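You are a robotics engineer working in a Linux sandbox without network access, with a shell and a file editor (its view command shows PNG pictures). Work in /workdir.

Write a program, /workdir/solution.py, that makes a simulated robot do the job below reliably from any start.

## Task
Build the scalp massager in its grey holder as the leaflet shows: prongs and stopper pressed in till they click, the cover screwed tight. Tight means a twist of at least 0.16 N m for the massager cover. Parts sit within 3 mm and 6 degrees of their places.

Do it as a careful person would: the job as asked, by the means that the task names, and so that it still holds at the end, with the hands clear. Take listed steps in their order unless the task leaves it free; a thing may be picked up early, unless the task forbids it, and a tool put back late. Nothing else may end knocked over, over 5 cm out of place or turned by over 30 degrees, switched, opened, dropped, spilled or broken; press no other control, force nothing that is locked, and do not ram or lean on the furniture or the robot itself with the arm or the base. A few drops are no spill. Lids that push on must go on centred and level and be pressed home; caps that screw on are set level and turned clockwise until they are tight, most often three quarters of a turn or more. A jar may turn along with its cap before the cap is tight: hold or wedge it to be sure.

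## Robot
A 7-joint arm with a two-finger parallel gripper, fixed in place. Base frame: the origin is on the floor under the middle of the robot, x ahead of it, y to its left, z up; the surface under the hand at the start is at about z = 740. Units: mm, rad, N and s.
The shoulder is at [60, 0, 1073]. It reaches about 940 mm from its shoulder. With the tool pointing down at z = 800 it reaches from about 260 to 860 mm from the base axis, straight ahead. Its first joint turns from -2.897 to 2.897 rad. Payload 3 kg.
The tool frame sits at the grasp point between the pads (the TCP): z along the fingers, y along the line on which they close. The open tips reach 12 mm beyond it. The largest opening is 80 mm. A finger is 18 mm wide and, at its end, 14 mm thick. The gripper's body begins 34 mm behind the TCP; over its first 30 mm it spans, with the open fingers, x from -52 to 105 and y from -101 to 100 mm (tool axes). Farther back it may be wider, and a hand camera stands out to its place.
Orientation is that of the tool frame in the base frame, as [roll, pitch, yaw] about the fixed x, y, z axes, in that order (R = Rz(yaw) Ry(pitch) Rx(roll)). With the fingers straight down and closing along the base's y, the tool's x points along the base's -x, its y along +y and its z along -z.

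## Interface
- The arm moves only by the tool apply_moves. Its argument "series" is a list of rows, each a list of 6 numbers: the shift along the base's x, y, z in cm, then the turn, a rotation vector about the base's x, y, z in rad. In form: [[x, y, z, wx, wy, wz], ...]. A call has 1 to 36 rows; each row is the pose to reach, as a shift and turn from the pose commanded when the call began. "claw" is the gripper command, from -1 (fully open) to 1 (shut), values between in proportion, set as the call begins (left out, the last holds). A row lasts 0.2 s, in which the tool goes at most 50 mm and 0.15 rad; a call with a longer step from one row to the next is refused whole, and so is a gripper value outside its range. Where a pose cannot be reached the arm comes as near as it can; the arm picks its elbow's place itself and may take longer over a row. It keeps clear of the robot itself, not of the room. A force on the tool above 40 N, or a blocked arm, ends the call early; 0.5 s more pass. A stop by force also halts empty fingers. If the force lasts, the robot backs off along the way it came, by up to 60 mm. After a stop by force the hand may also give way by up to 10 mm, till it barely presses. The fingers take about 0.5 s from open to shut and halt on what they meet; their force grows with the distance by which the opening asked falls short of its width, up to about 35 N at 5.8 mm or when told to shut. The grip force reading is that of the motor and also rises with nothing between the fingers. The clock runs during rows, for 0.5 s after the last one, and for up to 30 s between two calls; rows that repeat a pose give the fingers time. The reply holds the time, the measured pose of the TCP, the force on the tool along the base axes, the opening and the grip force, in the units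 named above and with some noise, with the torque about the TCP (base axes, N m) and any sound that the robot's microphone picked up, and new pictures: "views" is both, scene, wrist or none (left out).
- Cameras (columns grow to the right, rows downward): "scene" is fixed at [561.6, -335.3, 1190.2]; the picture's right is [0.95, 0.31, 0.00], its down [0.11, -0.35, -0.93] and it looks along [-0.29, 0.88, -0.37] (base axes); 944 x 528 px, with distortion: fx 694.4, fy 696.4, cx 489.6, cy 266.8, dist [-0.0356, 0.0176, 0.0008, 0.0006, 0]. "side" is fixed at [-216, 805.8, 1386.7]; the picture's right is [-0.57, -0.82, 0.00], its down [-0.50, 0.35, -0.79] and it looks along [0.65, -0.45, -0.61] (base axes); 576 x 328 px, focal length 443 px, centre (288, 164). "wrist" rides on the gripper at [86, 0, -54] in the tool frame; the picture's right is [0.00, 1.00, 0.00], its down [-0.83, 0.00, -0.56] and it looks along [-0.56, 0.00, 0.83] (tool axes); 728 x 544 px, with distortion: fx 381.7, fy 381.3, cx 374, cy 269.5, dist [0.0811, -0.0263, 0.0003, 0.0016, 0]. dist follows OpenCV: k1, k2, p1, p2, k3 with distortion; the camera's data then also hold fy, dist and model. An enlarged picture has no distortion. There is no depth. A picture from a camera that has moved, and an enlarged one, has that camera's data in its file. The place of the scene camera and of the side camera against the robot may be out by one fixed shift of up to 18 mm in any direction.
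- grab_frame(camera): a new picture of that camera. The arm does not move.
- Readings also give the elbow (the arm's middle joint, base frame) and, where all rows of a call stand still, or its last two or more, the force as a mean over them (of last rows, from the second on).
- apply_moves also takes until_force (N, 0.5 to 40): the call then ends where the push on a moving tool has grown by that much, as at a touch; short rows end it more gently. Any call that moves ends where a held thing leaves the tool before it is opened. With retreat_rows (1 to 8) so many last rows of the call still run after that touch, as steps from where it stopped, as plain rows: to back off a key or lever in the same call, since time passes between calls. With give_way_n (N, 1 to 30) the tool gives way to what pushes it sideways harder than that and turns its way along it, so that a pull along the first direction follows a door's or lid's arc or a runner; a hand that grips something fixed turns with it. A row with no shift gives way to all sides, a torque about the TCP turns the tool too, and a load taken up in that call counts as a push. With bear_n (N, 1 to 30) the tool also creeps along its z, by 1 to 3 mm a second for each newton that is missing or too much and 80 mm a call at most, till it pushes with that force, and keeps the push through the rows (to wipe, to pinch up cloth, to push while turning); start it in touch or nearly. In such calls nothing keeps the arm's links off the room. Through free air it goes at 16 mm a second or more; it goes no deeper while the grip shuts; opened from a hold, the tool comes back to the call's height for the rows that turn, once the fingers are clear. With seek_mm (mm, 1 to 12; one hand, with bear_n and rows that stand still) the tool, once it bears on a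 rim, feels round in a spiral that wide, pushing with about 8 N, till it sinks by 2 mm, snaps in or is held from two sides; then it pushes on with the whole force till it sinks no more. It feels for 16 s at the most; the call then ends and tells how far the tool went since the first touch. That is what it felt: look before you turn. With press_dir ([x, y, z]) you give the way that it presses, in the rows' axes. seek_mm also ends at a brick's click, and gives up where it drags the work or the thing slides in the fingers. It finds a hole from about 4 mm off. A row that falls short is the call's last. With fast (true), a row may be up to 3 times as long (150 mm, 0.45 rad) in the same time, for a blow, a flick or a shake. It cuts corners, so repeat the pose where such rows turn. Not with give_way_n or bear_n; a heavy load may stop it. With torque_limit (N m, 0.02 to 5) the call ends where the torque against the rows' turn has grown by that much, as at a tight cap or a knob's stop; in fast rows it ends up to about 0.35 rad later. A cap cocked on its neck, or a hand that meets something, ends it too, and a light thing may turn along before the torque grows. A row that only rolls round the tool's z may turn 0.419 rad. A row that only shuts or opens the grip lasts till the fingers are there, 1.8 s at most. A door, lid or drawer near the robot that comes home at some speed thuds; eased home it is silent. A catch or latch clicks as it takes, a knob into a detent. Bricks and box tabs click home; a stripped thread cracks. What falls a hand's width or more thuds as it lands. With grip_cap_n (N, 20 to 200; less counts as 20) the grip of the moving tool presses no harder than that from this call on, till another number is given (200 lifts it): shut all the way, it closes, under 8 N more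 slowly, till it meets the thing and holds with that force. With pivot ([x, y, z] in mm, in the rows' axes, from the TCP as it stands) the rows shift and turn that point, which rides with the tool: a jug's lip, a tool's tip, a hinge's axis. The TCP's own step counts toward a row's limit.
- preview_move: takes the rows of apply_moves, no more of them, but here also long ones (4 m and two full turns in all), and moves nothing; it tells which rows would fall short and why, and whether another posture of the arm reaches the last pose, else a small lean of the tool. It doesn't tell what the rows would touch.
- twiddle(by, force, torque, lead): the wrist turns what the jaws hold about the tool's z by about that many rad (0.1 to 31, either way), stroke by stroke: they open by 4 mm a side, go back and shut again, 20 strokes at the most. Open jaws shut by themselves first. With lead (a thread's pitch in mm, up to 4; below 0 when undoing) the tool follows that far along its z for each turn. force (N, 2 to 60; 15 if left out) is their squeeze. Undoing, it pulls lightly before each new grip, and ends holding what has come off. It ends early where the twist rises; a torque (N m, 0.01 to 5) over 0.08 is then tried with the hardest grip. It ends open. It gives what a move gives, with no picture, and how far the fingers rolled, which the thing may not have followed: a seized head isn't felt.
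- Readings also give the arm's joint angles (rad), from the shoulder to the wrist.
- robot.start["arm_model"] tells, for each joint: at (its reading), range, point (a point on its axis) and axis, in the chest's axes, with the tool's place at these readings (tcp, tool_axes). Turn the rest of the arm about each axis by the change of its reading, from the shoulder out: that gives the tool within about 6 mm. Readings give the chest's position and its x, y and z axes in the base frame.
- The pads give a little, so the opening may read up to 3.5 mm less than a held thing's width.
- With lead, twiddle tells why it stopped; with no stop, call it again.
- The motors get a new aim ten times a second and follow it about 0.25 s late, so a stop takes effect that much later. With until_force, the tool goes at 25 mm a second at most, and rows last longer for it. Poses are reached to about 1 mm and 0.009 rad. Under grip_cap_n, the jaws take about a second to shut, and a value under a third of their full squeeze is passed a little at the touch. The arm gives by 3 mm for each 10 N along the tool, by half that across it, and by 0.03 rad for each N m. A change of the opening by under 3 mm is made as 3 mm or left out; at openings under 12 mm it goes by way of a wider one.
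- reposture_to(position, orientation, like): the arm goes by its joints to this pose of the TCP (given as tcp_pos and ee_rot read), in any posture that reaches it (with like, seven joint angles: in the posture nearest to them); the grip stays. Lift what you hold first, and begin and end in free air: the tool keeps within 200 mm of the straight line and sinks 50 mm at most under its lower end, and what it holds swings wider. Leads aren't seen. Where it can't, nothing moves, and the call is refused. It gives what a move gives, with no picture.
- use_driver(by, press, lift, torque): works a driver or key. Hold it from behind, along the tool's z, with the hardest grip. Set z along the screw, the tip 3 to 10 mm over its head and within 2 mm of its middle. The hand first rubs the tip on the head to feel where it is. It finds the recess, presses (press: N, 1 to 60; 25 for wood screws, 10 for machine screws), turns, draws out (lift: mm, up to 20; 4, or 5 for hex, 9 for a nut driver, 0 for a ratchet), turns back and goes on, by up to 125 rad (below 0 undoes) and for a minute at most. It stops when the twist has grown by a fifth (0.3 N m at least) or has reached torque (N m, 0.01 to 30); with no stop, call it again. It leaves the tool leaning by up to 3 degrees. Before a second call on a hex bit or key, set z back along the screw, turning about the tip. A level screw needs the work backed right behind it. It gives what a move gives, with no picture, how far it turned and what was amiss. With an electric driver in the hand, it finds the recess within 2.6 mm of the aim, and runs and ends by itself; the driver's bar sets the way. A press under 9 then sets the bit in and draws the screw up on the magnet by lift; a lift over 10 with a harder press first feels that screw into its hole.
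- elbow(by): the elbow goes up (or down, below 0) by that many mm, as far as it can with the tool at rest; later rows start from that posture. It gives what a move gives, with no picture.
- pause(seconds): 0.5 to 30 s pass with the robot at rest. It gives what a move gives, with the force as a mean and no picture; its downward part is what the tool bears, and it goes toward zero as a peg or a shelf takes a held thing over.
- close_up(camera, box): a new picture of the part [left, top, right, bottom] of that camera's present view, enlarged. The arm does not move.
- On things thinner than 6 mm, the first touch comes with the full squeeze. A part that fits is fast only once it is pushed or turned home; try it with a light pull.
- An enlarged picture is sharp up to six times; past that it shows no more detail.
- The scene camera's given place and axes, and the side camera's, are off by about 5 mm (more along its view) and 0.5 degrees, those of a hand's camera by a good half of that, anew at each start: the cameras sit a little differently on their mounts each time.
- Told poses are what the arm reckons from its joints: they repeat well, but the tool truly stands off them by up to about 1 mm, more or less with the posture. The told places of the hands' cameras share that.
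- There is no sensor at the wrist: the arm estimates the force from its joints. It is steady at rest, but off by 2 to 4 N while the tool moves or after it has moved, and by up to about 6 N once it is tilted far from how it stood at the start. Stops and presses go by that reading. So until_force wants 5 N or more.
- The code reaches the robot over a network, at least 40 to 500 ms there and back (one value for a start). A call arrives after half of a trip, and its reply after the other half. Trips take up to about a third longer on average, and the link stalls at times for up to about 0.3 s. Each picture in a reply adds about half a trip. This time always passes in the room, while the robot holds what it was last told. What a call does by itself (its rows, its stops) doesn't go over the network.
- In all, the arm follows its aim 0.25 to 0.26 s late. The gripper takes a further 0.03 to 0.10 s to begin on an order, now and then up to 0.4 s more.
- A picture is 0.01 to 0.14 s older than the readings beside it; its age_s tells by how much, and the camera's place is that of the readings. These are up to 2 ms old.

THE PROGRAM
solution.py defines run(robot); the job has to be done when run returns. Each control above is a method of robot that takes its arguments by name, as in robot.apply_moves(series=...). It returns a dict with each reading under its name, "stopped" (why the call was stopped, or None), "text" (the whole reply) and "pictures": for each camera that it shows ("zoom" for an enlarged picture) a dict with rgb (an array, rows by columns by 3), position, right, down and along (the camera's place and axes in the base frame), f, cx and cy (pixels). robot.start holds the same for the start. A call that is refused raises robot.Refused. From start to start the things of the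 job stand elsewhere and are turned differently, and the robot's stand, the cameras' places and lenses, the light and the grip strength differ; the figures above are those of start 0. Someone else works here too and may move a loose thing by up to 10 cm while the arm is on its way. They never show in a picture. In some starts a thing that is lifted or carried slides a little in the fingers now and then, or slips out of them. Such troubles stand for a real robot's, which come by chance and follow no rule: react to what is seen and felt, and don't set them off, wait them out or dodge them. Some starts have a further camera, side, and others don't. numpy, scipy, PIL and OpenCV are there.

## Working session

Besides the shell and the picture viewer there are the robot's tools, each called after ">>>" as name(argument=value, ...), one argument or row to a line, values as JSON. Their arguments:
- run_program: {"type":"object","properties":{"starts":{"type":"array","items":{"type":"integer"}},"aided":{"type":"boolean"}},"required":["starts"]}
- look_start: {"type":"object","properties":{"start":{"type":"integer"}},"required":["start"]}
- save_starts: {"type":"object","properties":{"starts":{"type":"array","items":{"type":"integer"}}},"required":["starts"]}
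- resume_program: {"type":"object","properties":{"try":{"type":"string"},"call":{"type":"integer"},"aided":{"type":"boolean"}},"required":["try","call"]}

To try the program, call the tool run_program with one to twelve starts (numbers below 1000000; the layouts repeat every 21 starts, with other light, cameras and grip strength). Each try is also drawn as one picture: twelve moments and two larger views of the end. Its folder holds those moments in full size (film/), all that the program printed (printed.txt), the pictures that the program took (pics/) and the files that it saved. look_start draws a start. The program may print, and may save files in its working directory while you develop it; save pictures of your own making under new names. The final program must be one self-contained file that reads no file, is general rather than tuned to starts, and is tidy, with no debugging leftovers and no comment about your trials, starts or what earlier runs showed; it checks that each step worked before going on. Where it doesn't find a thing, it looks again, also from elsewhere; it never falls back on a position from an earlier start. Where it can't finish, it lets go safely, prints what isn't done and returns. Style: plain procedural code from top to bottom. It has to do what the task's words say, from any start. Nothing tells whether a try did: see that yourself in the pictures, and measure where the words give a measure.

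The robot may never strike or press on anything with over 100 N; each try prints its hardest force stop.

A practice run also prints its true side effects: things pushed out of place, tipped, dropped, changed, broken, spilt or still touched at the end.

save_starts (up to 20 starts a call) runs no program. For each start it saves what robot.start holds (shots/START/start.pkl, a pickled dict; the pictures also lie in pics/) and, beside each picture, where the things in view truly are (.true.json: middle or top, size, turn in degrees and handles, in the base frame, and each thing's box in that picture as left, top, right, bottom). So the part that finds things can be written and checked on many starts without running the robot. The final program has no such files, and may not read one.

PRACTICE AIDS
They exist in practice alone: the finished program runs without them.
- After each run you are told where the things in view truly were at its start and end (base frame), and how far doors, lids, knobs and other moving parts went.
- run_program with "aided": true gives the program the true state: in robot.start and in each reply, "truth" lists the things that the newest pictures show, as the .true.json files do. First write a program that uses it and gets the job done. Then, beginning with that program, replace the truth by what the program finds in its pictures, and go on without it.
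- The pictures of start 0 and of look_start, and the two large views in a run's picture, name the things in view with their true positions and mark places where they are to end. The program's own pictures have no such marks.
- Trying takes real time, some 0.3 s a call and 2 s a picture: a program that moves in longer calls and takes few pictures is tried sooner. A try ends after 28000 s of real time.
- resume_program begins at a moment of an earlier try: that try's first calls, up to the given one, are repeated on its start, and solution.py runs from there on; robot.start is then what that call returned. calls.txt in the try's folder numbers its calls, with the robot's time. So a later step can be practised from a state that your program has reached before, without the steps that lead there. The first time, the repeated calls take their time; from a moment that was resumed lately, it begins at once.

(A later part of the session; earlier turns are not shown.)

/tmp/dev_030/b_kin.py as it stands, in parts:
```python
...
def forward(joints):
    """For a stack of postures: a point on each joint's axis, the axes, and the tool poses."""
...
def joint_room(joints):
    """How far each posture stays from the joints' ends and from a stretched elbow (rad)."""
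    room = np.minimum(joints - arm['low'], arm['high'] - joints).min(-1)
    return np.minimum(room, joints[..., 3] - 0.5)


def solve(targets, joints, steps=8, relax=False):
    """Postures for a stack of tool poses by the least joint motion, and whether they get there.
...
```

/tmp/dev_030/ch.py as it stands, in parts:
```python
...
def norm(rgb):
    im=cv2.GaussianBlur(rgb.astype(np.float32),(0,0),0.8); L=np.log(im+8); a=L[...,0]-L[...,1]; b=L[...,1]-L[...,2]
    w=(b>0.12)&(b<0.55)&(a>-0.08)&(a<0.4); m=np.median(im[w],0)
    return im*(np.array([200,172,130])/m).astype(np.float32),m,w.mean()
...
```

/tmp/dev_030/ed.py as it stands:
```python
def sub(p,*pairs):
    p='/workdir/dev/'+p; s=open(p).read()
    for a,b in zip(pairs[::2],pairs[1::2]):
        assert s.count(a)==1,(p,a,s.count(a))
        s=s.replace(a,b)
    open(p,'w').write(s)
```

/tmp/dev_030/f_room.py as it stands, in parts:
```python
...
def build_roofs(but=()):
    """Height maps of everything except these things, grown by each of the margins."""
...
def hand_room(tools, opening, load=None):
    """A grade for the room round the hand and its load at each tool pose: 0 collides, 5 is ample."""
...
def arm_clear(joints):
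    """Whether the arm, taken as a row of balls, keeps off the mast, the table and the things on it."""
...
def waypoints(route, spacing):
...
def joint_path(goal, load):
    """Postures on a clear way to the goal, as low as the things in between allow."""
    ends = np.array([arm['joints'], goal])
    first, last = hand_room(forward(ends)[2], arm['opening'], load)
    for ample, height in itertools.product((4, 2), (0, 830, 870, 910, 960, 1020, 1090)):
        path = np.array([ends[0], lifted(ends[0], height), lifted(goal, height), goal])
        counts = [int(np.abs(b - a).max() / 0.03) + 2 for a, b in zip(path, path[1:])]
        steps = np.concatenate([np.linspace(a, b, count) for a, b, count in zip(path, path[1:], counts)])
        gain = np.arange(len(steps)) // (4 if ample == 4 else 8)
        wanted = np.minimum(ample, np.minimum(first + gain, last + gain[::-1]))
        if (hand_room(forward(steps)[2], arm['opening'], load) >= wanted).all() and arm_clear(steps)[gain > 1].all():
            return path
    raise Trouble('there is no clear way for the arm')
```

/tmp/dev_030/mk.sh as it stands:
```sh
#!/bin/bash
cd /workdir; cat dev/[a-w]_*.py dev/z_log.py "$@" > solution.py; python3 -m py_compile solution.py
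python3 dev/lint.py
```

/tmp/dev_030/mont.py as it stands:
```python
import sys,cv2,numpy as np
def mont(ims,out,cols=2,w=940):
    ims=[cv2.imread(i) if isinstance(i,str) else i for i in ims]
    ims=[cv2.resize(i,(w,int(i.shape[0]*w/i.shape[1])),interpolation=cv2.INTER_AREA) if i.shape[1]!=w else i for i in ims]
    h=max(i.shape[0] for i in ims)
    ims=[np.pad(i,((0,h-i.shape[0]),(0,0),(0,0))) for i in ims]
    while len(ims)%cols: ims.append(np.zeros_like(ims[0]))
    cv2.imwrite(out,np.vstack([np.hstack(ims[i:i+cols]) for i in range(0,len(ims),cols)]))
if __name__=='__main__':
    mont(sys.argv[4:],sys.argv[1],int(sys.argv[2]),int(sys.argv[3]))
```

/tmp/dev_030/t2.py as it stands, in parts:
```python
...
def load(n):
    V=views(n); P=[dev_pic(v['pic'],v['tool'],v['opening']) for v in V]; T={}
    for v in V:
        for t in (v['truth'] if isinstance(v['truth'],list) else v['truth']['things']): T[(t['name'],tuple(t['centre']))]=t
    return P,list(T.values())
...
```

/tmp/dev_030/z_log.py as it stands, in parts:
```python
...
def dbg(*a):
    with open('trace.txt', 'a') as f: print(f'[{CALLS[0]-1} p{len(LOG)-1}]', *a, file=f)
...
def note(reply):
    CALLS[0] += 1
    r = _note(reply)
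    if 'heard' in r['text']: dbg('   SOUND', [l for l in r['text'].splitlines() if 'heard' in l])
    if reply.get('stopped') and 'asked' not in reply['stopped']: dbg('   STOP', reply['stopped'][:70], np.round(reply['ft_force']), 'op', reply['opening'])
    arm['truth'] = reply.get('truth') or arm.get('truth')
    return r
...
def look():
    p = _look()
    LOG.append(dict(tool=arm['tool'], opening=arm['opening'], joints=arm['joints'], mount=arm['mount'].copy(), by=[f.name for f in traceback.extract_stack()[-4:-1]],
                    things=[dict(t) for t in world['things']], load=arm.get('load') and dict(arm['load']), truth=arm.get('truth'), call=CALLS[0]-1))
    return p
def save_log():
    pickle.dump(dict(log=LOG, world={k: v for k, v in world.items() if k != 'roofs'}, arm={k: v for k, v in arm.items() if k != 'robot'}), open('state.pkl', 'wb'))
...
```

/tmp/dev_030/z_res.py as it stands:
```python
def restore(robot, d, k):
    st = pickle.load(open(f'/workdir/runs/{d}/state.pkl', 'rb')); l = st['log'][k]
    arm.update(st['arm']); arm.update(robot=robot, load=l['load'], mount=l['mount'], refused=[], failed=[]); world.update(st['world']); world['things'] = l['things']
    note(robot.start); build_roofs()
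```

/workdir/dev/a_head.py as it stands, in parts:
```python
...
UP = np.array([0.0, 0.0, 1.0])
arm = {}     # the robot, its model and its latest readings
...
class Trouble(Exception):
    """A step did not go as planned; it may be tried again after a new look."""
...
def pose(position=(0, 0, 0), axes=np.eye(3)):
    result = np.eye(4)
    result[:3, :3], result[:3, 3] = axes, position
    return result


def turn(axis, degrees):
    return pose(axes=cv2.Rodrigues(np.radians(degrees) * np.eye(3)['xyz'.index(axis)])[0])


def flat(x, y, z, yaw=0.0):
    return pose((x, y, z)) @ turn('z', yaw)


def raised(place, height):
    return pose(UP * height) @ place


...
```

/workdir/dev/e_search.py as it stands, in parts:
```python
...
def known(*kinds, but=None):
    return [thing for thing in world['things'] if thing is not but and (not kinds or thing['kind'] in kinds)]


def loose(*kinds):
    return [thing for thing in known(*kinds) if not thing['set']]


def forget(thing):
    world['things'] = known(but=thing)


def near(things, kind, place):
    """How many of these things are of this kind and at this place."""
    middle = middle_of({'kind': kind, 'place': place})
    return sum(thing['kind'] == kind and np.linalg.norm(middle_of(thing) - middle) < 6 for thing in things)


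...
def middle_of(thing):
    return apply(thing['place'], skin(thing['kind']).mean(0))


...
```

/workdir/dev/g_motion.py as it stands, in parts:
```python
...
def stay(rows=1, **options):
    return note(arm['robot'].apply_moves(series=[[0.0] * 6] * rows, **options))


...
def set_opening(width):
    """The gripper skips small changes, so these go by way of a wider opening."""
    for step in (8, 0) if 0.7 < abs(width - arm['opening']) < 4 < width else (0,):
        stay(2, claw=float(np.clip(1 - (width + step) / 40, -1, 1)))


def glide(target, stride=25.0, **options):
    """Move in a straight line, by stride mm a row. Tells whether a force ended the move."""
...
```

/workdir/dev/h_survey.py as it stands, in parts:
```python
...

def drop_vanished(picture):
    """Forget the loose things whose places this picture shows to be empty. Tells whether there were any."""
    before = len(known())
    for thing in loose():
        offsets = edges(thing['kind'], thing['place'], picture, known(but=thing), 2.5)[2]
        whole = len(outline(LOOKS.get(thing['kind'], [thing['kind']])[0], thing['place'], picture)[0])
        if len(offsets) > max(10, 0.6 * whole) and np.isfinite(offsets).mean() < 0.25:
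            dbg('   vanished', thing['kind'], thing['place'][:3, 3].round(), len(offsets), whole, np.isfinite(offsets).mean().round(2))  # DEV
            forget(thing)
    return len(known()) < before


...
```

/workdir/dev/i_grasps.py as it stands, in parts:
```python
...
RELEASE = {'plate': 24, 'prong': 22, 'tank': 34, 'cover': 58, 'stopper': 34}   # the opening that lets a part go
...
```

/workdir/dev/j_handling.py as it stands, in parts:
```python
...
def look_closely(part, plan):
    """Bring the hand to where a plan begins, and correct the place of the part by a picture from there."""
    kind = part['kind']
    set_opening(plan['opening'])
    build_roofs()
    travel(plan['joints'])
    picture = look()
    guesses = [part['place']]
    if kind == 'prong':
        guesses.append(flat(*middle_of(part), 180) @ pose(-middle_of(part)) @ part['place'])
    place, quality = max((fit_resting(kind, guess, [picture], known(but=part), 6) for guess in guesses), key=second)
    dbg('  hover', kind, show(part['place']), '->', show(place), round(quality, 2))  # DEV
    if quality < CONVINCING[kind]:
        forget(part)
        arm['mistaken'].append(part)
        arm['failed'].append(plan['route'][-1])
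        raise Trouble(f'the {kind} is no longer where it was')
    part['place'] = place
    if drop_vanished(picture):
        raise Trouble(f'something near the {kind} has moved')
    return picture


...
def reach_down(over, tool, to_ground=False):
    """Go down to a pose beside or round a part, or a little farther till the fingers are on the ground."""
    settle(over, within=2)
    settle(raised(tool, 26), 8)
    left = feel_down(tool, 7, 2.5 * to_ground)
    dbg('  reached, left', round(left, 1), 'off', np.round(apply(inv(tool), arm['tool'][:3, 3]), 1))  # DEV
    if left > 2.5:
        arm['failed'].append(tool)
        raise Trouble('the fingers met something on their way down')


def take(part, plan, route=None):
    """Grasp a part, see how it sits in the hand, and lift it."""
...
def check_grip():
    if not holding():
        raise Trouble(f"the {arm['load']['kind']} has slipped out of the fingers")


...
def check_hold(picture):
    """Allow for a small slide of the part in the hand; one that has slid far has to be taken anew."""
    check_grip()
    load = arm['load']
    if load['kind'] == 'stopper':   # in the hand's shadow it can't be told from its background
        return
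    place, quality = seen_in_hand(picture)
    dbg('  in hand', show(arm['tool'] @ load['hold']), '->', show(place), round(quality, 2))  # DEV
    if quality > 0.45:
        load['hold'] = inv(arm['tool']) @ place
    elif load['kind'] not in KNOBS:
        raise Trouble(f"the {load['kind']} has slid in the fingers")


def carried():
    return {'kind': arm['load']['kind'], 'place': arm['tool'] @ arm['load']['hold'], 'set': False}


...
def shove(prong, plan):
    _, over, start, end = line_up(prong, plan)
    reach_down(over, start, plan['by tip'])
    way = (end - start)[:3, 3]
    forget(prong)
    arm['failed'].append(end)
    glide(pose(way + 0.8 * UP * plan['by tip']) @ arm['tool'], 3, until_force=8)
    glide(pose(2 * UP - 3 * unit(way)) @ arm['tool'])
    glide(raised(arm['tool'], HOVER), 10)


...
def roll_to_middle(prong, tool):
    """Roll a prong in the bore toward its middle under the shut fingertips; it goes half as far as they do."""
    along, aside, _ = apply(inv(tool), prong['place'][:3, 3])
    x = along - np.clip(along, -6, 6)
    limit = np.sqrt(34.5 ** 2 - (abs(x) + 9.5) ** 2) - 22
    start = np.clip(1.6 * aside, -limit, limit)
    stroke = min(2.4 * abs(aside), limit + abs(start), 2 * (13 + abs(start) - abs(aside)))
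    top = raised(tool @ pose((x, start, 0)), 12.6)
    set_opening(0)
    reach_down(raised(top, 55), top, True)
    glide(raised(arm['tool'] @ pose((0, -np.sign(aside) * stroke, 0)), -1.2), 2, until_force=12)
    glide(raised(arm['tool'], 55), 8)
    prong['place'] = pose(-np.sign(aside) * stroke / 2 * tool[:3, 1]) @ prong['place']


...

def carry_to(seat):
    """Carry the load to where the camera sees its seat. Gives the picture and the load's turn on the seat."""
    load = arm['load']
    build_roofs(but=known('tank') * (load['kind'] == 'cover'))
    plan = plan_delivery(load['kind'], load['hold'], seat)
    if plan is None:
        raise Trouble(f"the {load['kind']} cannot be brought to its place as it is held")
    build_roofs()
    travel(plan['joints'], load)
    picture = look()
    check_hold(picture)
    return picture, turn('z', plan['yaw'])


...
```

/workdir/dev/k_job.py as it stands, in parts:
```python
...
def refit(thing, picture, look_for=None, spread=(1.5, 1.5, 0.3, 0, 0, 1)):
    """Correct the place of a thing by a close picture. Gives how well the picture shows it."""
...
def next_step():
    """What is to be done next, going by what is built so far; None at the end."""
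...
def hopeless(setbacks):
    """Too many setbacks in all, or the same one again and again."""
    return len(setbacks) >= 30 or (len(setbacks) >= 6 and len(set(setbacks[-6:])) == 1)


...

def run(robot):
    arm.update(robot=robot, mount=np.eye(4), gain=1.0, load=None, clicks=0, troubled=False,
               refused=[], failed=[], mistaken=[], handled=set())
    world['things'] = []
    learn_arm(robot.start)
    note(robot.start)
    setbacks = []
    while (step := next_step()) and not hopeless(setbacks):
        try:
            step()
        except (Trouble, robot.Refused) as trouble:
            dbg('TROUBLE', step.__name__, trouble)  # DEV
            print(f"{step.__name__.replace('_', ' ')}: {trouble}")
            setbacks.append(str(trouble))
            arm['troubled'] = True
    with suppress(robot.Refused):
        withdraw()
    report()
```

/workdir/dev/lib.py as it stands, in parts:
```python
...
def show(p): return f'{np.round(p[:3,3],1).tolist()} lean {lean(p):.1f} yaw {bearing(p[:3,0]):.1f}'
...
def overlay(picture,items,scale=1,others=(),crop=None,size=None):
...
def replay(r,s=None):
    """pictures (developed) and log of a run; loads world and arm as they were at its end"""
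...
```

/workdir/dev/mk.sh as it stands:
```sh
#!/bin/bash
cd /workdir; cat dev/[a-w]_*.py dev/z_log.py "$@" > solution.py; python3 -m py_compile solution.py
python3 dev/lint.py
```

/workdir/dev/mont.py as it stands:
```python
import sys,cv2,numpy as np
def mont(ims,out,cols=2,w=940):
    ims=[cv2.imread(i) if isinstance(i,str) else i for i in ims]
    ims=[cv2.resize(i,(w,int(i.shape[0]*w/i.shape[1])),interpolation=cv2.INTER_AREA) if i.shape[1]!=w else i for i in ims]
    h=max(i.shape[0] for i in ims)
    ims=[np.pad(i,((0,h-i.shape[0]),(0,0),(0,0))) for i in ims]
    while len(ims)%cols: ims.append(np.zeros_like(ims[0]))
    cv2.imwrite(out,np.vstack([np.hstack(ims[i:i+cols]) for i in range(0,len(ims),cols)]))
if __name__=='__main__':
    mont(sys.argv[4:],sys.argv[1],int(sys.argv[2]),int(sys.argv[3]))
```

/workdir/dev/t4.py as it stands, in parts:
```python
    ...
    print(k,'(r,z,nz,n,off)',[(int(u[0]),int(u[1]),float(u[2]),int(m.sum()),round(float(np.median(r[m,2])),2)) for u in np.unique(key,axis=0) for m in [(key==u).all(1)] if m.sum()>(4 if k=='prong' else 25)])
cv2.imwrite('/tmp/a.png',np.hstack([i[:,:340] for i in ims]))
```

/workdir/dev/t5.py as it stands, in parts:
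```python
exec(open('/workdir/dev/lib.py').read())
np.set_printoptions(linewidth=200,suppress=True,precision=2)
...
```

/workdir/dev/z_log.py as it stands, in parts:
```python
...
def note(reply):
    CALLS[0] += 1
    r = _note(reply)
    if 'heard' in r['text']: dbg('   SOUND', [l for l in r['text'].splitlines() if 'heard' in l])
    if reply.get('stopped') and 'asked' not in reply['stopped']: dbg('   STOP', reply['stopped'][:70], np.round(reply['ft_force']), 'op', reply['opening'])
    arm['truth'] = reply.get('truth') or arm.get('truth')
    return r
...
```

View /workdir/runs/037_start8/film.png

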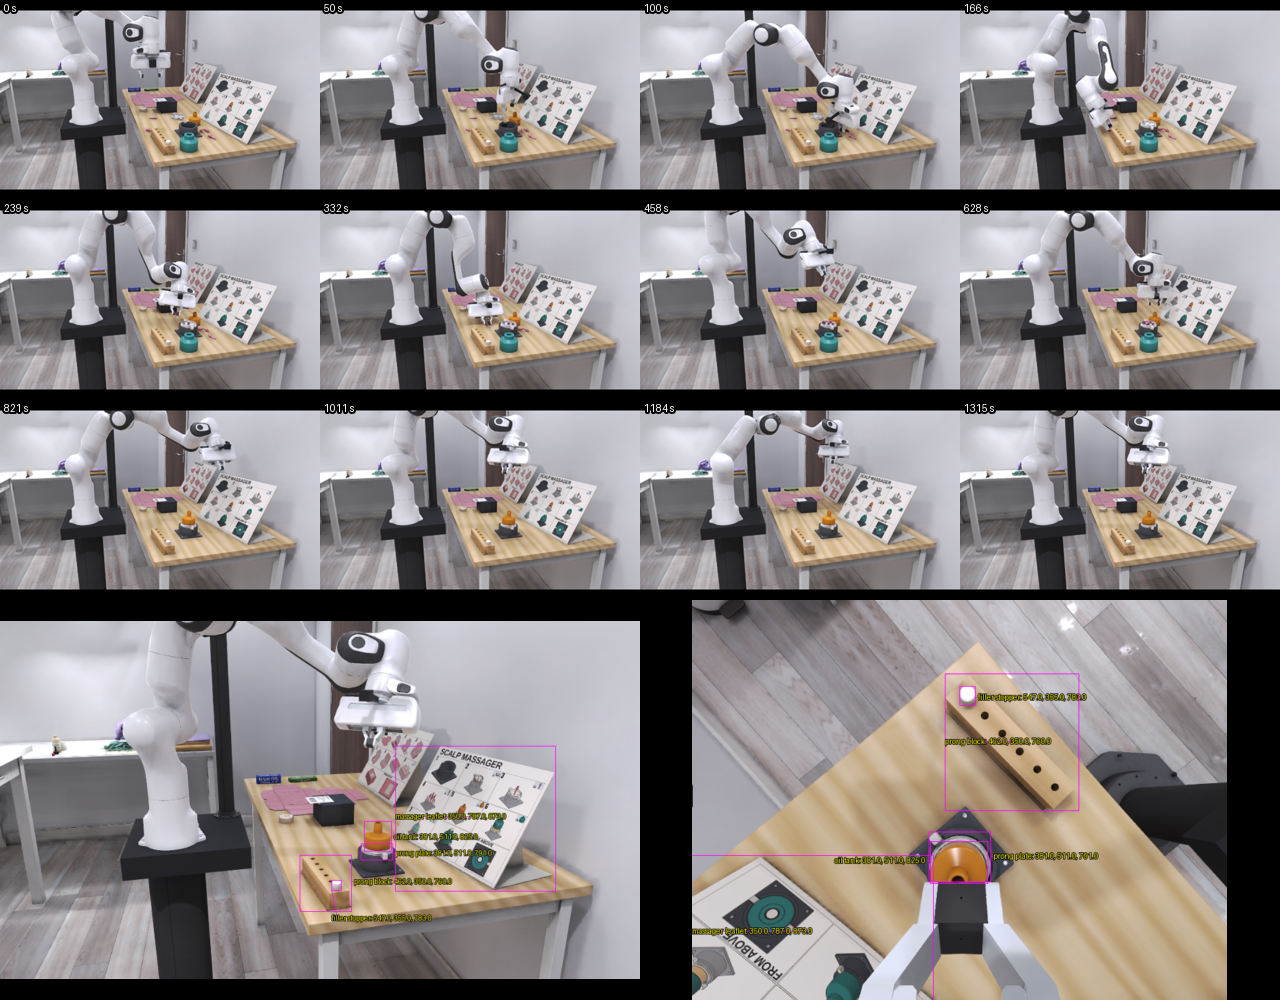

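```bash
cd /workdir; grep -h "twiddle\|lowered cover\|refit cover" runs/030_start{0,1,6,17}/trace.txt runs/025_start{2,3,10,11}/trace.txt | grep -v STOP | sed -E 's/ lean / L/g; s/ yaw / Y/g; s/, /,/g; s/  +/ /g' | cut -c1-140; cat dev/z_res.py; sed -n 1,60p dev/lib.py
```

```text
[472 p66] lowered cover [0. 0. 0.] left 0.1
[477 p67] refit cover [417.9,445.3,795.3] L0.2 Y16.2 -> [417.8,446.0,795.2] L0.3 Y16.0 0.93
[483 p67] twiddle None [415.5 445.6 857.1] 1.583
[484 p67] twiddle the twist at the wrist rose to the torque asked for [415.8 445.1 854.8] 0.606
[487 p68] refit cover [417.8,446.0,795.2] L0.0 Y16.0 -> [417.4,445.2,788.8] L0.0 Y16.0 0.92
[410 p66] lowered cover [0. 0. 0.] left 0.5
[415 p67] refit cover [812.7,-31.3,796.1] L0.3 Y120.4 -> [811.7,-30.3,794.9] L0.3 Y120.5 0.93
[420 p67] twiddle None [810.6 -29.4 856.9] 0.63
[421 p67] twiddle the twist at the wrist rose to the torque asked for [810.7 -29.4 854.8] -0.272
[424 p68] refit cover [811.7,-30.3,794.9] L0.0 Y120.5 -> [811.3,-29.6,788.8] L0.0 Y120.5 0.94
[505 p80] lowered cover [0. 0. 0.] left -0.3
[510 p81] refit cover [418.7,587.0,795.6] L0.3 Y14.7 -> [419.2,587.4,794.7] L0.1 Y14.8 0.84
[516 p81] twiddle None [418.7 587.1 856.5] 1.457
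[517 p81] twiddle the twist at the wrist rose to the torque asked for [417.6 587. 855. ] 0.576
[520 p82] refit cover [419.2,587.4,794.7] L0.0 Y14.8 -> [418.5,587.6,788.7] L0.0 Y14.8 0.81
[531 p90] lowered cover [0. 0. 0.] left -0.1
[536 p91] refit cover [560.0,447.0,795.2] L0.0 Y31.1 -> [560.3,447.2,794.6] L0.4 Y31.1 0.91
[540 p91] twiddle None [558.4 447.9 856.1] 1.393
[541 p91] twiddle the twist at the wrist rose to the torque asked for [558.2 447. 854.1] 0.506
[544 p92] refit cover [560.3,447.2,794.6] L0.0 Y31.1 -> [558.4,447.2,788.8] L0.0 Y31.1 0.92
[360 p58] lowered cover [0. 0. 0.] left -0.4
[365 p59] refit cover [230.5,660.6,795.1] L0.1 Y15.9 -> [229.8,660.2,795.0] L0.1 Y16.0 0.93
[370 p59] twiddle None [229.8 659.5 856.5] 1.73
[371 p59] twiddle the twist at the wrist rose to the torque asked for [230. 659.8 854.4] 0.888
[374 p60] refit cover [229.8,660.2,795.0] L0.0 Y16.0 -> [230.0,659.7,789.0] L0.0 Y16.0 0.81
[453 p68] lowered cover [0. 0. 0.] left 1.2
[458 p69] refit cover [346.6,588.8,796.7] L0.2 Y14.9 -> [346.9,588.2,794.8] L0.4 Y14.8 0.88
[464 p69] twiddle None [346.4 587. 857.8] 0.887
[465 p69] twiddle the twist at the wrist rose to the torque asked for [346.8 586.3 856.2] 0.04
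[468 p70] refit cover [346.9,588.2,794.8] L0.0 Y14.8 -> [347.3,587.3,788.6] L0.0 Y14.8 0.88
[368 p60] lowered cover [0. 0. 0.] left -0.5
[373 p61] refit cover [453.3,551.5,795.2] L0.3 Y14.7 -> [453.2,551.6,794.7] L0.1 Y14.7 0.91
[379 p61] twiddle None [453.2 551.2 856.4] 1.632
[380 p61] twiddle the twist at the wrist rose to the torque asked for [452.8 550.5 853.2] 0.761
[383 p62] refit cover [453.2,551.6,794.7] L0.0 Y14.7 -> [454.8,550.5,788.9] L0.0 Y14.7 0.86
[348 p56] lowered cover [0. 0. 0.] left -0.8
[353 p57] refit cover [710.7,-29.2,795.2] L0.0 Y-45.0 -> [709.8,-28.9,794.6] L0.1 Y-45.1 0.94
[358 p57] twiddle None [710. -27.7 856.4] 1.812
[359 p57] twiddle the twist at the wrist rose to the torque asked for [709.7 -29.2 853.8] 0.909
[362 p58] refit cover [709.8,-28.9,794.6] L0.0 Y-45.1 -> [709.2,-29.7,788.8] L0.0 Y-45.1 0.84

def restore(robot, d, k):
    st = pickle.load(open(f'/workdir/runs/{d}/state.pkl', 'rb')); l = st['log'][k]
    arm.update(st['arm']); arm.update(robot=robot, load=l['load'], mount=l['mount'], refused=[], failed=[]); world.update(st['world']); world['things'] = l['things']
    note(robot.start); build_roofs()
import glob,pickle,sys,time,warnings
sys.path.insert(0,'/workdir/dev')
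from mont import mont
for f in sorted(glob.glob('/workdir/dev/[a-w]_*.py')): exec(compile(open(f).read(),f,'exec'))
arm['mount']=np.eye(4); DEBUG=False; arm['refused']=[]; arm['failed']=[]; arm['mistaken']=[]; arm['handled']=set(); dbg=print
def show(p): return f'{np.round(p[:3,3],1).tolist()} lean {lean(p):.1f} yaw {bearing(p[:3,0]):.1f}'
def views(n): return [v for v in pickle.load(open(sorted(glob.glob(f'/workdir/runs/*_start{n}/survey.pkl'))[-1],'rb'))['views'] if v]
def dev_pic(pic,tool,opening):
    arm['tool'],arm['opening']=tool,opening
    pic=dict(pic); pic.setdefault('fy',pic['f']); pic.setdefault('dist',[0.]*5)
    return develop(pic)
def logpics(r):
    return [dev_pic(l['pic'],pose(l['p'],l['R']),l['opening']) for l in pickle.load(open(glob.glob(f'/workdir/runs/{r:03d}_*')[0]+'/log.pkl','rb'))]
def overlay(picture,items,scale=1,others=(),crop=None,size=None):
    im=np.clip(picture['rgb'][...,::-1],0,255).astype(np.uint8); o=np.zeros(2)
    if crop is not None:
        k,p=items[0]; u=pixels(picture,apply(p,skin(k)[::7])); lo,hi=u.min(0),u.max(0); c=(lo+hi)/2; h=(hi-lo).max()/2*crop
        scale=(size or 480)/(2*h); o=c-h
    s=(size or 480,)*2 if crop is not None else (int(im.shape[1]*scale),int(im.shape[0]*scale))
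    im=cv2.warpAffine(im,np.array([[scale,0,-o[0]*scale],[0,scale,-o[1]*scale]]),s,flags=cv2.INTER_CUBIC)
    for k,p in items:
        P,out,off,sz=edges(k,p,picture,[t for t in others if t['place'] is not p],1.5)
        for u,d,z in zip((pixels(picture,P)-o)*scale,off,sz):
            cv2.circle(im,(int(u[0]*16),int(u[1]*16)),16,(0,0,255) if np.isnan(d) else (0,200,0) if abs(d)<.5+z else (255,0,0),-1,cv2.LINE_AA,4)
    return im
import json,os
from PIL import Image
def rundir(r,s=None): return sorted(glob.glob(f'/workdir/runs/{r:03d}_start{"*" if s is None else s}'))[0]
def replay(r,s=None):
    """pictures (developed) and log of a run; loads world and arm as they were at its end"""
    d=rundir(r,s); st=pickle.load(open(d+'/state.pkl','rb')); arm.update(st['arm']); world.clear(); world.update(st['world'])
    files=sorted(glob.glob(d+'/pics/*_wrist.png'),key=lambda f:int(os.path.basename(f).split('_')[0]))
    files=files[len(files)-len(st['log']):]; P=[]
    for f,l in zip(files,st['log']):
        j=json.load(open(f[:-4]+'.json')); j['rgb']=np.array(Image.open(f).convert('RGB')); p=dev_pic(j,l['tool'],l['opening']); p['file']=f; p['log']=l; P.append(p)
    return P
```

```bash
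cd /workdir; cat > /tmp/v1.py <<'EOF'
exec(open('/workdir/dev/lib.py').read())
P=replay(37,5)
ims=[]
for k in (71,72,73):
    p=P[k]; arm['mount']=p['log']['mount']; th={t['kind']:t for t in p['log']['things']}
    ims.append(cv2.resize(np.clip(p['rgb'][...,::-1],0,255).astype(np.uint8)[40:520,130:610],(520,520)))
cv2.imwrite('/tmp/a.png',np.hstack(ims))
EOF
python3 /tmp/v1.py; sed -n '421,440p' runs/037_start5/calls.txt | tr '\n' ';'
```

```text
421 705.9 s apply_moves;422 707.8 s apply_moves;423 728.3 s twiddle;424 757.8 s twiddle;425 786.9 s twiddle;426 817.0 s twiddle;427 842.6 s twiddle;428 843.6 s apply_moves;429 845.5 s apply_moves;430 846.3 s apply_moves;431 847.5 s apply_moves;432 848.4 s apply_moves;433 849.2 s apply_moves;434 850.5 s apply_moves;435 852.3 s apply_moves;436 861.7 s twiddle;437 863.0 s apply_moves;438 864.8 s apply_moves;439 865.6 s apply_moves;440 866.8 s apply_moves;
```

View /tmp/a.png

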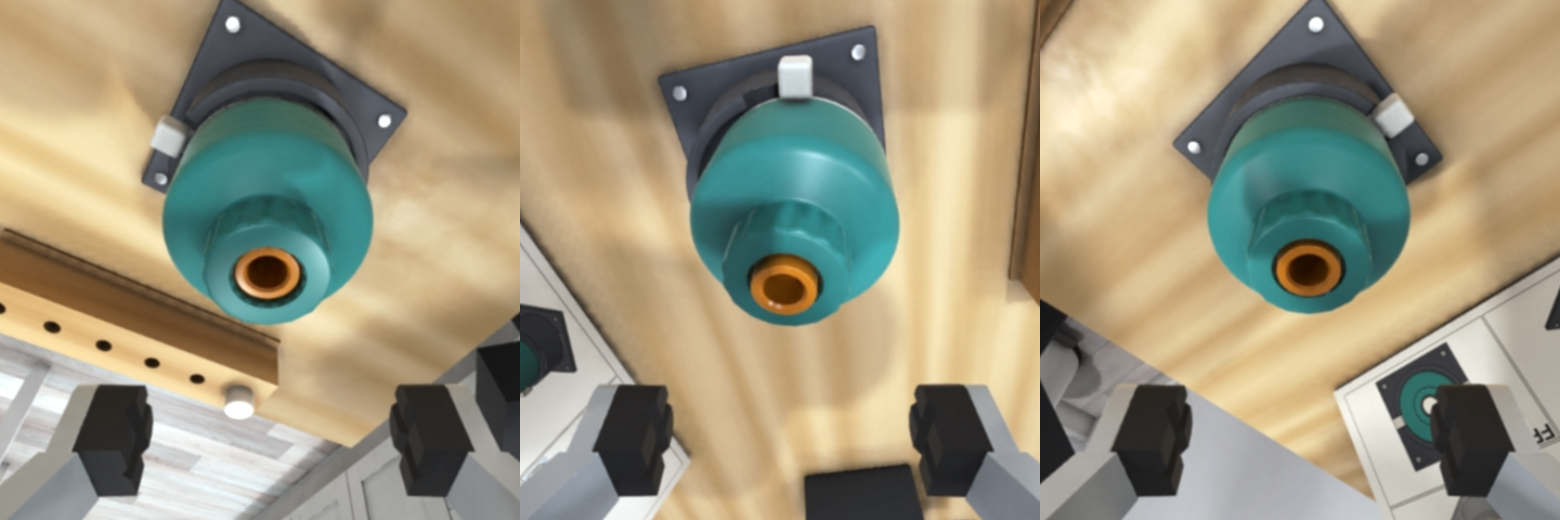

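```bash
cd /workdir; cat > /tmp/v1.py <<'EOF'
exec(open('/workdir/dev/lib.py').read())
ims=[]
for r,s,k in ((37,9,41),(37,9,46),(37,12,18)):
    P=replay(r,s); p=P[k]; arm['mount']=p['log']['mount']; th=p['log']['things']
    print(show(p['tool']), p['tool'][:3,:3].round(2).tolist())
    ims.append(overlay(p,[(t['kind'],t['place']) for t in th if t['kind'] in ('tank','stopper','prong') and not t['set']],0.72,th))
cv2.imwrite('/tmp/a.png',np.hstack(ims))
EOF
python3 /tmp/v1.py
```

```text
[672.4, -49.8, 798.7] lean 179.9 yaw -154.4 [[-0.9, -0.43, -0.0], [-0.43, 0.9, 0.0], [-0.0, 0.0, -1.0]]
[686.8, -121.1, 800.6] lean 166.2 yaw -61.0 [[0.47, -0.87, -0.11], [-0.85, -0.49, 0.21], [-0.24, -0.0, -0.97]]
[596.2, 523.3, 816.4] lean 165.0 yaw 84.1 [[0.1, 0.96, 0.26], [0.99, -0.1, -0.02], [0.0, 0.26, -0.97]]
```

View /tmp/a.png

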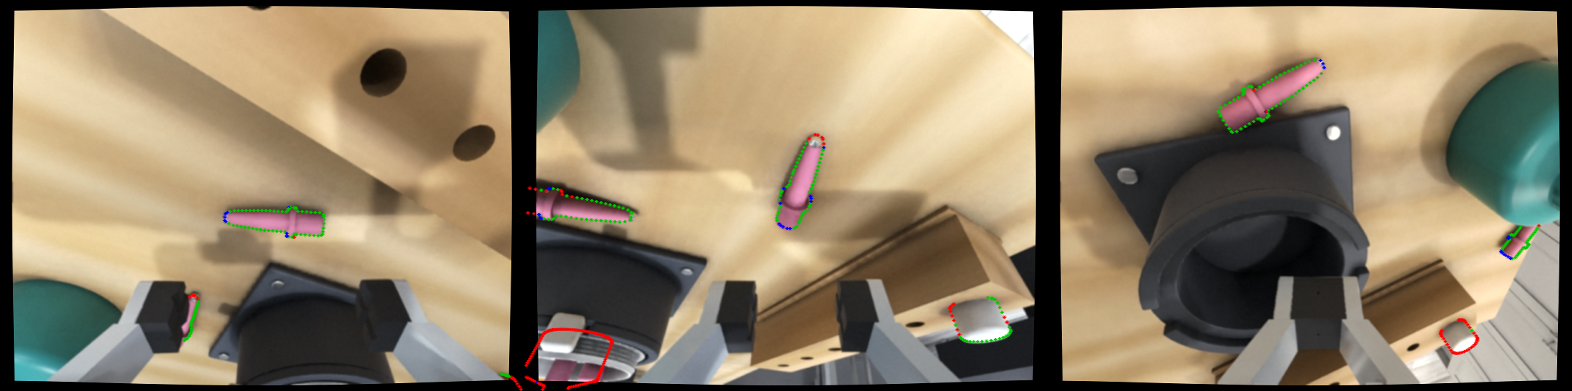

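```bash
cd /workdir; cat > /tmp/e3.py <<'EOF'
exec(open('/workdir/dev/ed.py').read())
sub('h_survey.py', '''def drop_vanished(picture):
    """Forget the loose things whose places this picture shows to be empty. Tells whether there were any."""
    before = len(known())
    for thing in loose():
''', '''def drop_vanished(picture, things):
    """Forget those of these things whose places the picture shows to be empty. Tells whether there were any."""
    before = len(known())
    for thing in things:
''', """            forget(thing)
    return len(known()) < before""", """            forget(thing)
            arm['missed'].append(thing)
    return len(known()) < before""",
"    drop_vanished(picture)\n", "    drop_vanished(picture, loose())\n")
sub('j_handling.py', """    if drop_vanished(picture):
""", """    neighbours = [thing for thing in loose() if np.linalg.norm(middle_of(thing) - middle_of(part)) < 200]
    if drop_vanished(picture, [thing for thing in neighbours if not near(arm['missed'], thing['kind'], thing['place'])]):
""",
'''    """Go down to a pose beside or round a part, or a little farther till the fingers are on the ground."""''',
'''    """Go down to a pose beside or round a part, or else till the fingers just clear the ground."""''',
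"""        raise Trouble('the fingers met something on their way down')
""", """        raise Trouble('the fingers met something on their way down')
    if to_ground:
        glide(raised(arm['tool'], 0.8))
""",
"glide(pose(way + 0.8 * UP * plan['by tip']) @ arm['tool'], 3, until_force=8)", "glide(pose(way) @ arm['tool'], 3, until_force=8)",
"0)), -1.2), 2, until_force=12)", "0)), -2), 2, until_force=12)",
'''def carry_to(seat):''', '''def draw_near(point, distance):
    """Carry the load low over the table toward a point, as far as the way is free, so that a fall does little harm."""
    way = (point - middle_of(carried())) * (1, 1, 0)
    way *= max(0, 1 - distance / np.linalg.norm(way))
    steps = waypoints([arm['tool'], pose(way) @ arm['tool']], 10)
    joints, good = solve(steps, np.tile(arm['joints'], (len(steps), 1)), 20)
    good &= (hand_room(steps, arm['opening'], arm['load']) >= 3) & arm_clear(joints) & (joint_room(joints) > 0.1)
    count = np.cumprod(good).sum()
    if count > 2:
        glide(steps[count - 1])
        check_grip()


def carry_to(seat):''',
"""    load = arm['load']
    build_roofs(but=known('tank') * (load['kind'] == 'cover'))
""", """    load = arm['load']
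    build_roofs()
    draw_near(seat[:3, 3], 120)
    build_roofs(but=known('tank') * (load['kind'] == 'cover'))
""")
sub('f_room.py', "    for ample, height in itertools.product((4, 2), (0, 830, 870, 910, 960, 1020, 1090)):",
"    heights = sorted([0, 830, 870, 910, 960, 1020, 1090, forward(goal[None])[2][0, 2, 3]])\n    for ample, height in itertools.product((4, 2), heights):")
sub('k_job.py', "refused=[], failed=[], mistaken=[], handled=set())", "refused=[], failed=[], mistaken=[], missed=[], handled=set())",
'''def run(robot):
''', '''def work():
    """Take the steps in their order; after a setback, look again and go on from how things stand."""
    setbacks = []
    while (step := next_step()) and not hopeless(setbacks):
        try:
            step()
        except (Trouble, arm['robot'].Refused) as trouble:
            dbg('TROUBLE', step.__name__, trouble)  # DEV
            print(f"{step.__name__.replace('_', ' ')}: {trouble}")
            setbacks.append(str(trouble))
            arm['troubled'] = True


def run(robot):
''', """    setbacks = []
    while (step := next_step()) and not hopeless(setbacks):
        try:
            step()
        except (Trouble, robot.Refused) as trouble:
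            dbg('TROUBLE', step.__name__, trouble)  # DEV
            print(f"{step.__name__.replace('_', ' ')}: {trouble}")
            setbacks.append(str(trouble))
            arm['troubled'] = True
""", "    work()\n")
sub('z_log.py', "np.round(reply['ft_force']), 'op', reply['opening'])", "np.round(reply['ft_force']), 'op', reply['opening'], np.round(reply['tcp_pos']))")
sub('z_res.py', "refused=[], failed=[])", "refused=[], failed=[], missed=[], mistaken=[], troubled=False)")
sub('lib.py', "arm['mistaken']=[];", "arm['mistaken']=[]; arm['missed']=[];")
EOF
python3 /tmp/e3.py; cat > dev/z_x1.py <<'EOF'

def run(robot):
  try:
    restore(robot, '037_start5', 71)
    cover = known('cover')[0]; cover['set'] = True; cover['place'] = flat(444.3, 360.2, 794.9, -14.5)
    dbg(arm['low'], arm['high'], show(arm['tool']), arm['joints'])
    def rep(tag, r): dbg(tag, r['stopped'], np.round(r['tcp_pos'], 1), 'j7', r['joint angles'][6], 'F', r['ft_force'], 'T', r['ft_torque'], r['opening'], r['time_s'])
    r = note(robot.twiddle(by=16, force=30, torque=0.08, lead=3)); rep('twiddle', r); dbg(r['text'][-400:])
    for k in range(2):
        set_opening(RELEASE['cover'])
        glide(arm['tool'] @ turn('z', np.degrees(-2.2 - arm['joints'][6])))
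        set_opening(0); r = stay(2); rep('shut', r)
        r = stay(5, bear_n=12); rep('bear', r)
        r = note(robot.apply_moves(series=[[0, 0, 0, 0, 0, -0.03 * i] for i in range(1, 37)], bear_n=12, torque_limit=0.35)); rep('turn', r); dbg(r['text'][-300:])
        r = stay(2); rep('rest', r)
    set_opening(RELEASE['cover']); glide(raised(arm['tool'], 60), 12)
    cover['place'][2, 3] = 788.6
    refit(cover, look(), spread=(1.5, 1.5, 3, 0, 0, 0))
  except Exception: dbg(traceback.format_exc())
  save_log()
EOF
dev/mk.sh dev/z_res.py dev/z_x1.py
```

```text
(no output)
```

>>> resume_program(
  try="037_start5",
  call=422,
)

```text
start 5: the program ran to its end; ended at 794 s after 18 calls; force stops 0; side effects: none; picture: runs/038_start5/film.png
truly, at the start (base frame, mm): prong plate middle [531.0, 602.0, 747.0], turned -71.0 degrees; oil tank middle [657.0, 485.0, 776.0], turned -82.0 degrees; roller prong middle [604.0, 410.0, 746.0], turned 171.0 degrees; roller prong middle [331.0, 343.0, 746.0], turned -165.0 degrees; roller prong middle [599.0, 344.0, 746.0], turned -8.0 degrees; roller prong middle [512.0, 360.0, 752.0], turned 58.0 degrees; roller prong middle [516.0, 265.0, 746.0], turned -91.0 degrees; massager cover middle [421.0, 213.0, 774.0], turned 134.0 degrees; filler stopper middle [284.0, 425.0, 783.0], turned 45.0 degrees; prong block middle [344.0, 486.0, 760.0], turned -135.0 degrees
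truly, at the end (base frame, mm): prong plate middle [446.0, 361.0, 791.0], turned -136.0 degrees; oil tank middle [446.0, 361.0, 825.0], turned -83.0 degrees; roller prong middle [446.0, 361.0, 781.0], turned -15.0 degrees; roller prong middle [445.0, 338.0, 781.0], turned -45.0 degrees; roller prong middle [469.0, 361.0, 781.0], turned 23.0 degrees; roller prong middle [446.0, 384.0, 781.0], turned 47.0 degrees; roller prong middle [423.0, 362.0, 781.0], turned -32.0 degrees; massager cover middle [446.0, 361.0, 823.0], turned -173.0 degrees; filler stopper middle [284.0, 425.0, 783.0], turned 45.0 degrees; prong block middle [344.0, 486.0, 760.0], turned -135.0 degrees; massager leaflet middle [692.0, 233.0, 873.0], turned -132.0 degrees; address label middle [699.0, 680.0, 815.0], turned -135.0 degrees; label feeder middle [729.0, 650.0, 777.0], turned -135.0 degrees
truly, parts that move: pink mailer right inner wall turns from 90 (shut) to 0 (open) degrees: 0 at the start, 0 to 0 on the way, 0 at the end; pink mailer right wall top turns from 90 (shut) to 0 (open) degrees: 0 at the start, 0 to 0 on the way, 0 at the end
```

```bash
cd /workdir; cat runs/038_start5/trace.txt | cut -c1-330
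```

```text
[0 p-1] [-2.86234 -1.72788 -2.86234  0.10472 -2.86234 -0.57596 -3.64774] [2.86234 1.72788 2.86234 3.03687 2.86234 3.12414 2.07694] [444.2, 360.5, 859.6] lean 180.0 yaw -14.9 [ 0.742  0.29   0.012  2.307 -0.009  0.545 -2.122]
[1 p-1] twiddle the twist at the wrist rose to the torque asked for [444.6 359.6 854.6] j7 -0.344 F [-0.4, 0.2, 1.1] T [-0.06, -0.36, 0.18] 65.0 768.0
[1 p-1] 0.4, 0.2, 1.1]
mean force: [-0.4, 0.16, 1.15]
ft_torque: [-0.06, -0.36, 0.18]
opening: 65.0
gripper_force: 0.0
joint angles: [0.848, 0.305, -0.093, 2.297, 0.065, 0.555, -0.344]
elbow: [180.2, 125.0, 1349.8]
chest position: [0.1, 0.0, 1073.0]
chest axes: [[1.0, 0.0, 0.0], [0.0, 1.0, 0.0], [0.0, 0.0, 1.0]]
fingers rolled: 11.798
strokes: 6
stopped: the twist at the wrist rose to the torque asked for
[5 p-1] shut None [444.2 359.5 854.7] j7 -2.079 F [-0.3, 2.1, 0.1] T [-0.02, -0.15, 0.06] 42.8 775.1
[6 p-1] bear None [444.3 359.7 854.7] j7 -2.077 F [-3.5, -0.7, 11.8] T [-0.06, -0.09, -0.01] 42.8 776.7
[7 p-1] turn stopped in row 8: the torque grew by the amount asked; the commanded pose is now the measured one [445.  360.6 854.5] j7 -1.897 F [0.6, 1.2, 0.7] T [0.06, -0.15, 0.01] 42.8 779.8
[7 p-1] 0.548, -1.897]
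elbow: [199.1, 104.8, 1349.0]
joints allow a turn about the tool's z of: [4.712, -2.443]
chest position: [0.1, 0.0, 1073.0]
chest axes: [[1.0, 0.0, 0.0], [0.0, 1.0, 0.0], [0.0, 0.0, 1.0]]
stopped in row 8: the torque grew by the amount asked; the commanded pose is now the measured one
[8 p-1] rest None [445.2 360.6 854.5] j7 -1.899 F [0.5, 1.0, 0.4] T [0.06, -0.14, 0.01] 42.8 780.9
[12 p-1] shut None [445.3 360.6 854.5] j7 -2.175 F [1.2, 1.2, 0.3] T [0.06, -0.11, -0.03] 42.4 785.6
[13 p-1] bear None [445.4 360.7 854.4] j7 -2.173 F [-2.1, -1.8, 11.8] T [-0.02, -0.01, -0.03] 42.4 787.3
[14 p-1] turn stopped in row 5: the torque grew by the amount asked; the commanded pose is now the measured one [445.7 360.9 854.6] j7 -2.093 F [-0.7, 0.8, 2.1] T [-0.01, -0.25, -0.04] 42.4 789.2
[14 p-1] 0.552, -2.093]
elbow: [202.0, 102.1, 1349.1]
joints allow a turn about the tool's z of: [4.887, -2.094]
chest position: [0.1, 0.0, 1073.0]
chest axes: [[1.0, 0.0, 0.0], [0.0, 1.0, 0.0], [0.0, 0.0, 1.0]]
stopped in row 5: the torque grew by the amount asked; the commanded pose is now the measured one
[15 p-1] rest None [445.7 360.9 854.6] j7 -2.093 F [-0.7, 0.6, 1.7] T [-0.01, -0.29, -0.04] 42.4 790.2
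[18 p0]   refit cover [444.3, 360.2, 788.6] lean 0.0 yaw -14.5 -> [445.1, 359.9, 788.8] lean 0.0 yaw -14.5 0.74
```

```bash
cd /workdir; cat > dev/z_x1.py <<'EOF'

def run(robot):
  try:
    restore(robot, '037_start5', 71)
    cover = known('cover')[0]; cover['set'] = True; cover['place'] = flat(444.3, 360.2, 794.9, -14.5)
    def rep(tag, r): dbg(tag, (r['stopped'] or '')[:40], np.round(r['tcp_pos'], 1), 'j7', r['joint angles'][6], 'F', r['ft_force'], 'T', r['ft_torque'], r['opening'], r['time_s'])
    def turn_by(step, n, **o): return note(robot.apply_moves(series=[[0, 0, 0, 0, 0, -step * i] for i in range(1, n + 1)], **o))
    rep('free', turn_by(0.12, 20, torque_limit=0.15)); rep('free', turn_by(0.03, 20, torque_limit=0.1))
    glide(pose((-1.0, 0.5, 0)) @ arm['tool'])
    for k in range(5):
        set_opening(RELEASE['cover'])
        glide(arm['tool'] @ turn('z', np.degrees(-2.9 - arm['joints'][6]) / 2)); glide(arm['tool'] @ turn('z', np.degrees(-2.9 - arm['joints'][6])))
        set_opening(0); r = stay(2); rep('shut', r)
        for j in range(3):
            r = turn_by(0.12, 12, bear_n=10, torque_limit=0.2); rep('turn', r)
            if r['stopped']: break
        if r['stopped']: break
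    for k in range(2): rep('slow', turn_by(0.02, 20, bear_n=12, torque_limit=0.35))
    for k in range(6): turn_by(0.01, 1); rep('static', stay(3))
    set_opening(RELEASE['cover']); glide(raised(arm['tool'], 60), 12)
    cover['place'][2, 3] = 788.6
    refit(cover, look(), spread=(1.5, 1.5, 3, 0, 0, 0))
  except Exception: dbg(traceback.format_exc())
  save_log()
EOF
dev/mk.sh dev/z_res.py dev/z_x1.py
```

```text
(no output)
```

>>> resume_program(
  try="037_start5",
  call=422,
)

```text
start 5: the program ran to its end; ended at 759 s after 27 calls; force stops 0; side effects: none; picture: runs/039_start5/film.png
truly, at the start (base frame, mm): prong plate middle [531.0, 602.0, 747.0], turned -71.0 degrees; oil tank middle [657.0, 485.0, 776.0], turned -82.0 degrees; roller prong middle [604.0, 410.0, 746.0], turned 171.0 degrees; roller prong middle [331.0, 343.0, 746.0], turned -165.0 degrees; roller prong middle [599.0, 344.0, 746.0], turned -8.0 degrees; roller prong middle [512.0, 360.0, 752.0], turned 58.0 degrees; roller prong middle [516.0, 265.0, 746.0], turned -91.0 degrees; massager cover middle [421.0, 213.0, 774.0], turned 134.0 degrees; filler stopper middle [284.0, 425.0, 783.0], turned 45.0 degrees; prong block middle [344.0, 486.0, 760.0], turned -135.0 degrees
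truly, at the end (base frame, mm): prong plate middle [445.0, 361.0, 791.0], turned -135.0 degrees; oil tank middle [445.0, 362.0, 825.0], turned -83.0 degrees; massager cover middle [445.0, 361.0, 828.0], turned 8.0 degrees; filler stopper middle [284.0, 425.0, 783.0], turned 45.0 degrees; prong block middle [344.0, 486.0, 760.0], turned -135.0 degrees; massager leaflet middle [692.0, 233.0, 873.0], turned -132.0 degrees; address label middle [699.0, 680.0, 815.0], turned -135.0 degrees; label feeder middle [729.0, 650.0, 777.0], turned -135.0 degrees
```

```bash
cd /workdir; cat runs/039_start5/trace.txt | cut -c1-230
```

```text
[1 p-1] free  [444.3 360.2 859.5] j7 0.141 F [0.4, -0.8, 1.1] T [0.13, 0.0, -0.06] 57.8 712.7
[2 p-1] free stopped in row 2: the torque grew by the [444.2 360.1 859.5] j7 0.15 F [0.8, -0.5, 1.7] T [0.08, -0.22, -0.19] 57.8 713.8
[8 p-1] shut  [443.1 360.5 860. ] j7 -2.81 F [-1.9, -0.3, 0.7] T [-0.01, -0.37, -0.1] 42.6 723.8
[9 p-1] turn  [444.2 361.3 859. ] j7 -1.443 F [2.1, -0.3, 9.8] T [-0.09, 0.09, -0.07] 42.6 728.1
[10 p-1] turn stopped in row 8: the torque grew by the [444.5 360.9 858.5] j7 -0.627 F [1.6, 0.6, 4.0] T [0.01, 0.0, -0.08] 42.4 731.3
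[11 p-1] slow  [445.4 361.6 858.2] j7 -0.253 F [-0.8, -2.8, 12.1] T [0.03, 0.04, 0.03] 42.4 737.5
[12 p-1] slow  [445.7 361.3 858. ] j7 0.129 F [0.0, -1.7, 11.6] T [-0.22, -0.02, 0.01] 42.4 742.2
[14 p-1] static  [445.7 361.3 858. ] j7 0.138 F [0.5, -1.4, 11.9] T [-0.2, -0.12, 0.06] 42.4 744.4
[16 p-1] static  [445.8 361.3 858. ] j7 0.148 F [0.2, -1.7, 12.2] T [-0.11, -0.36, -0.03] 42.4 746.5
[18 p-1] static  [445.8 361.3 858. ] j7 0.157 F [1.0, -1.3, 12.1] T [-0.09, 0.01, 0.01] 42.4 748.7
[20 p-1] static  [445.8 361.3 858. ] j7 0.166 F [1.7, -1.2, 12.2] T [-0.16, 0.02, 0.06] 42.4 750.9
[22 p-1] static  [445.8 361.3 858. ] j7 0.176 F [1.4, -1.7, 11.4] T [0.0, 0.05, -0.01] 42.4 753.0
[24 p-1] static  [445.8 361.3 858. ] j7 0.185 F [1.3, -1.6, 11.5] T [-0.11, 0.02, -0.12] 42.4 755.1
[27 p0]   refit cover [444.3, 360.2, 788.6] lean 0.0 yaw -14.5 -> [444.6, 360.3, 793.2] lean 0.0 yaw -14.5 0.96
```

```bash
cd /workdir; cat > dev/z_x1.py <<'EOF'

def run(robot):
  try:
    restore(robot, '037_start5', 71)
    cover = known('cover')[0]; cover['set'] = True; cover['place'] = flat(444.3, 360.2, 794.9, -14.5)
    def rep(tag, r): dbg(tag, (r['stopped'] or '')[:30], np.round(r['tcp_pos'], 1), 'j7', r['joint angles'][6], 'Fz', r['ft_force'][2], 'Tz', r['ft_torque'][2], r['opening'], r['time_s'])
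    def turn_by(step, n, **o): return note(robot.apply_moves(series=[[0, 0, 0, 0, 0, -step * i] for i in range(1, n + 1)], **o))
    r = note(robot.twiddle(by=16, force=30, torque=0.08, lead=3)); rep('twiddle', r)
    set_opening(0); rep('bear', stay(5, bear_n=12))
    for k in range(22):
        turn_by(0.02, 1); rs = [stay(1) for _ in range(4)]
        dbg(k, 'j7', rs[-1]['joint angles'][6], 'Tz', round(np.mean([r['ft_torque'][2] for r in rs]), 2), 'Fz', rs[-1]['ft_force'][2], 'z', rs[-1]['tcp_pos'][2], rs[-1]['opening'])
    set_opening(RELEASE['cover']); glide(raised(arm['tool'], 60), 12)
    cover['place'][2, 3] = 788.6
    refit(cover, look(), spread=(1.5, 1.5, 3, 0, 0, 0))
  except Exception: dbg(traceback.format_exc())
  save_log()
EOF
dev/mk.sh dev/z_res.py dev/z_x1.py
```

```text
(no output)
```

>>> resume_program(
  try="037_start5",
  call=422,
)

```text
start 5: the program ran to its end; ended at 869 s after 116 calls; force stops 0; side effects: none; picture: runs/040_start5/film.png
truly, at the start (base frame, mm): prong plate middle [531.0, 602.0, 747.0], turned -71.0 degrees; oil tank middle [657.0, 485.0, 776.0], turned -82.0 degrees; roller prong middle [604.0, 410.0, 746.0], turned 171.0 degrees; roller prong middle [331.0, 343.0, 746.0], turned -165.0 degrees; roller prong middle [599.0, 344.0, 746.0], turned -8.0 degrees; roller prong middle [512.0, 360.0, 752.0], turned 58.0 degrees; roller prong middle [516.0, 265.0, 746.0], turned -91.0 degrees; massager cover middle [421.0, 213.0, 774.0], turned 134.0 degrees; filler stopper middle [284.0, 425.0, 783.0], turned 45.0 degrees; prong block middle [344.0, 486.0, 760.0], turned -135.0 degrees
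truly, at the end (base frame, mm): prong plate middle [446.0, 361.0, 791.0], turned -137.0 degrees; oil tank middle [446.0, 361.0, 825.0], turned -84.0 degrees; massager cover middle [446.0, 361.0, 823.0], turned -175.0 degrees; filler stopper middle [284.0, 425.0, 783.0], turned 45.0 degrees; prong block middle [344.0, 486.0, 760.0], turned -135.0 degrees; massager leaflet middle [692.0, 233.0, 873.0], turned -132.0 degrees; address label middle [699.0, 680.0, 815.0], turned -135.0 degrees; label feeder middle [729.0, 650.0, 777.0], turned -135.0 degrees
```

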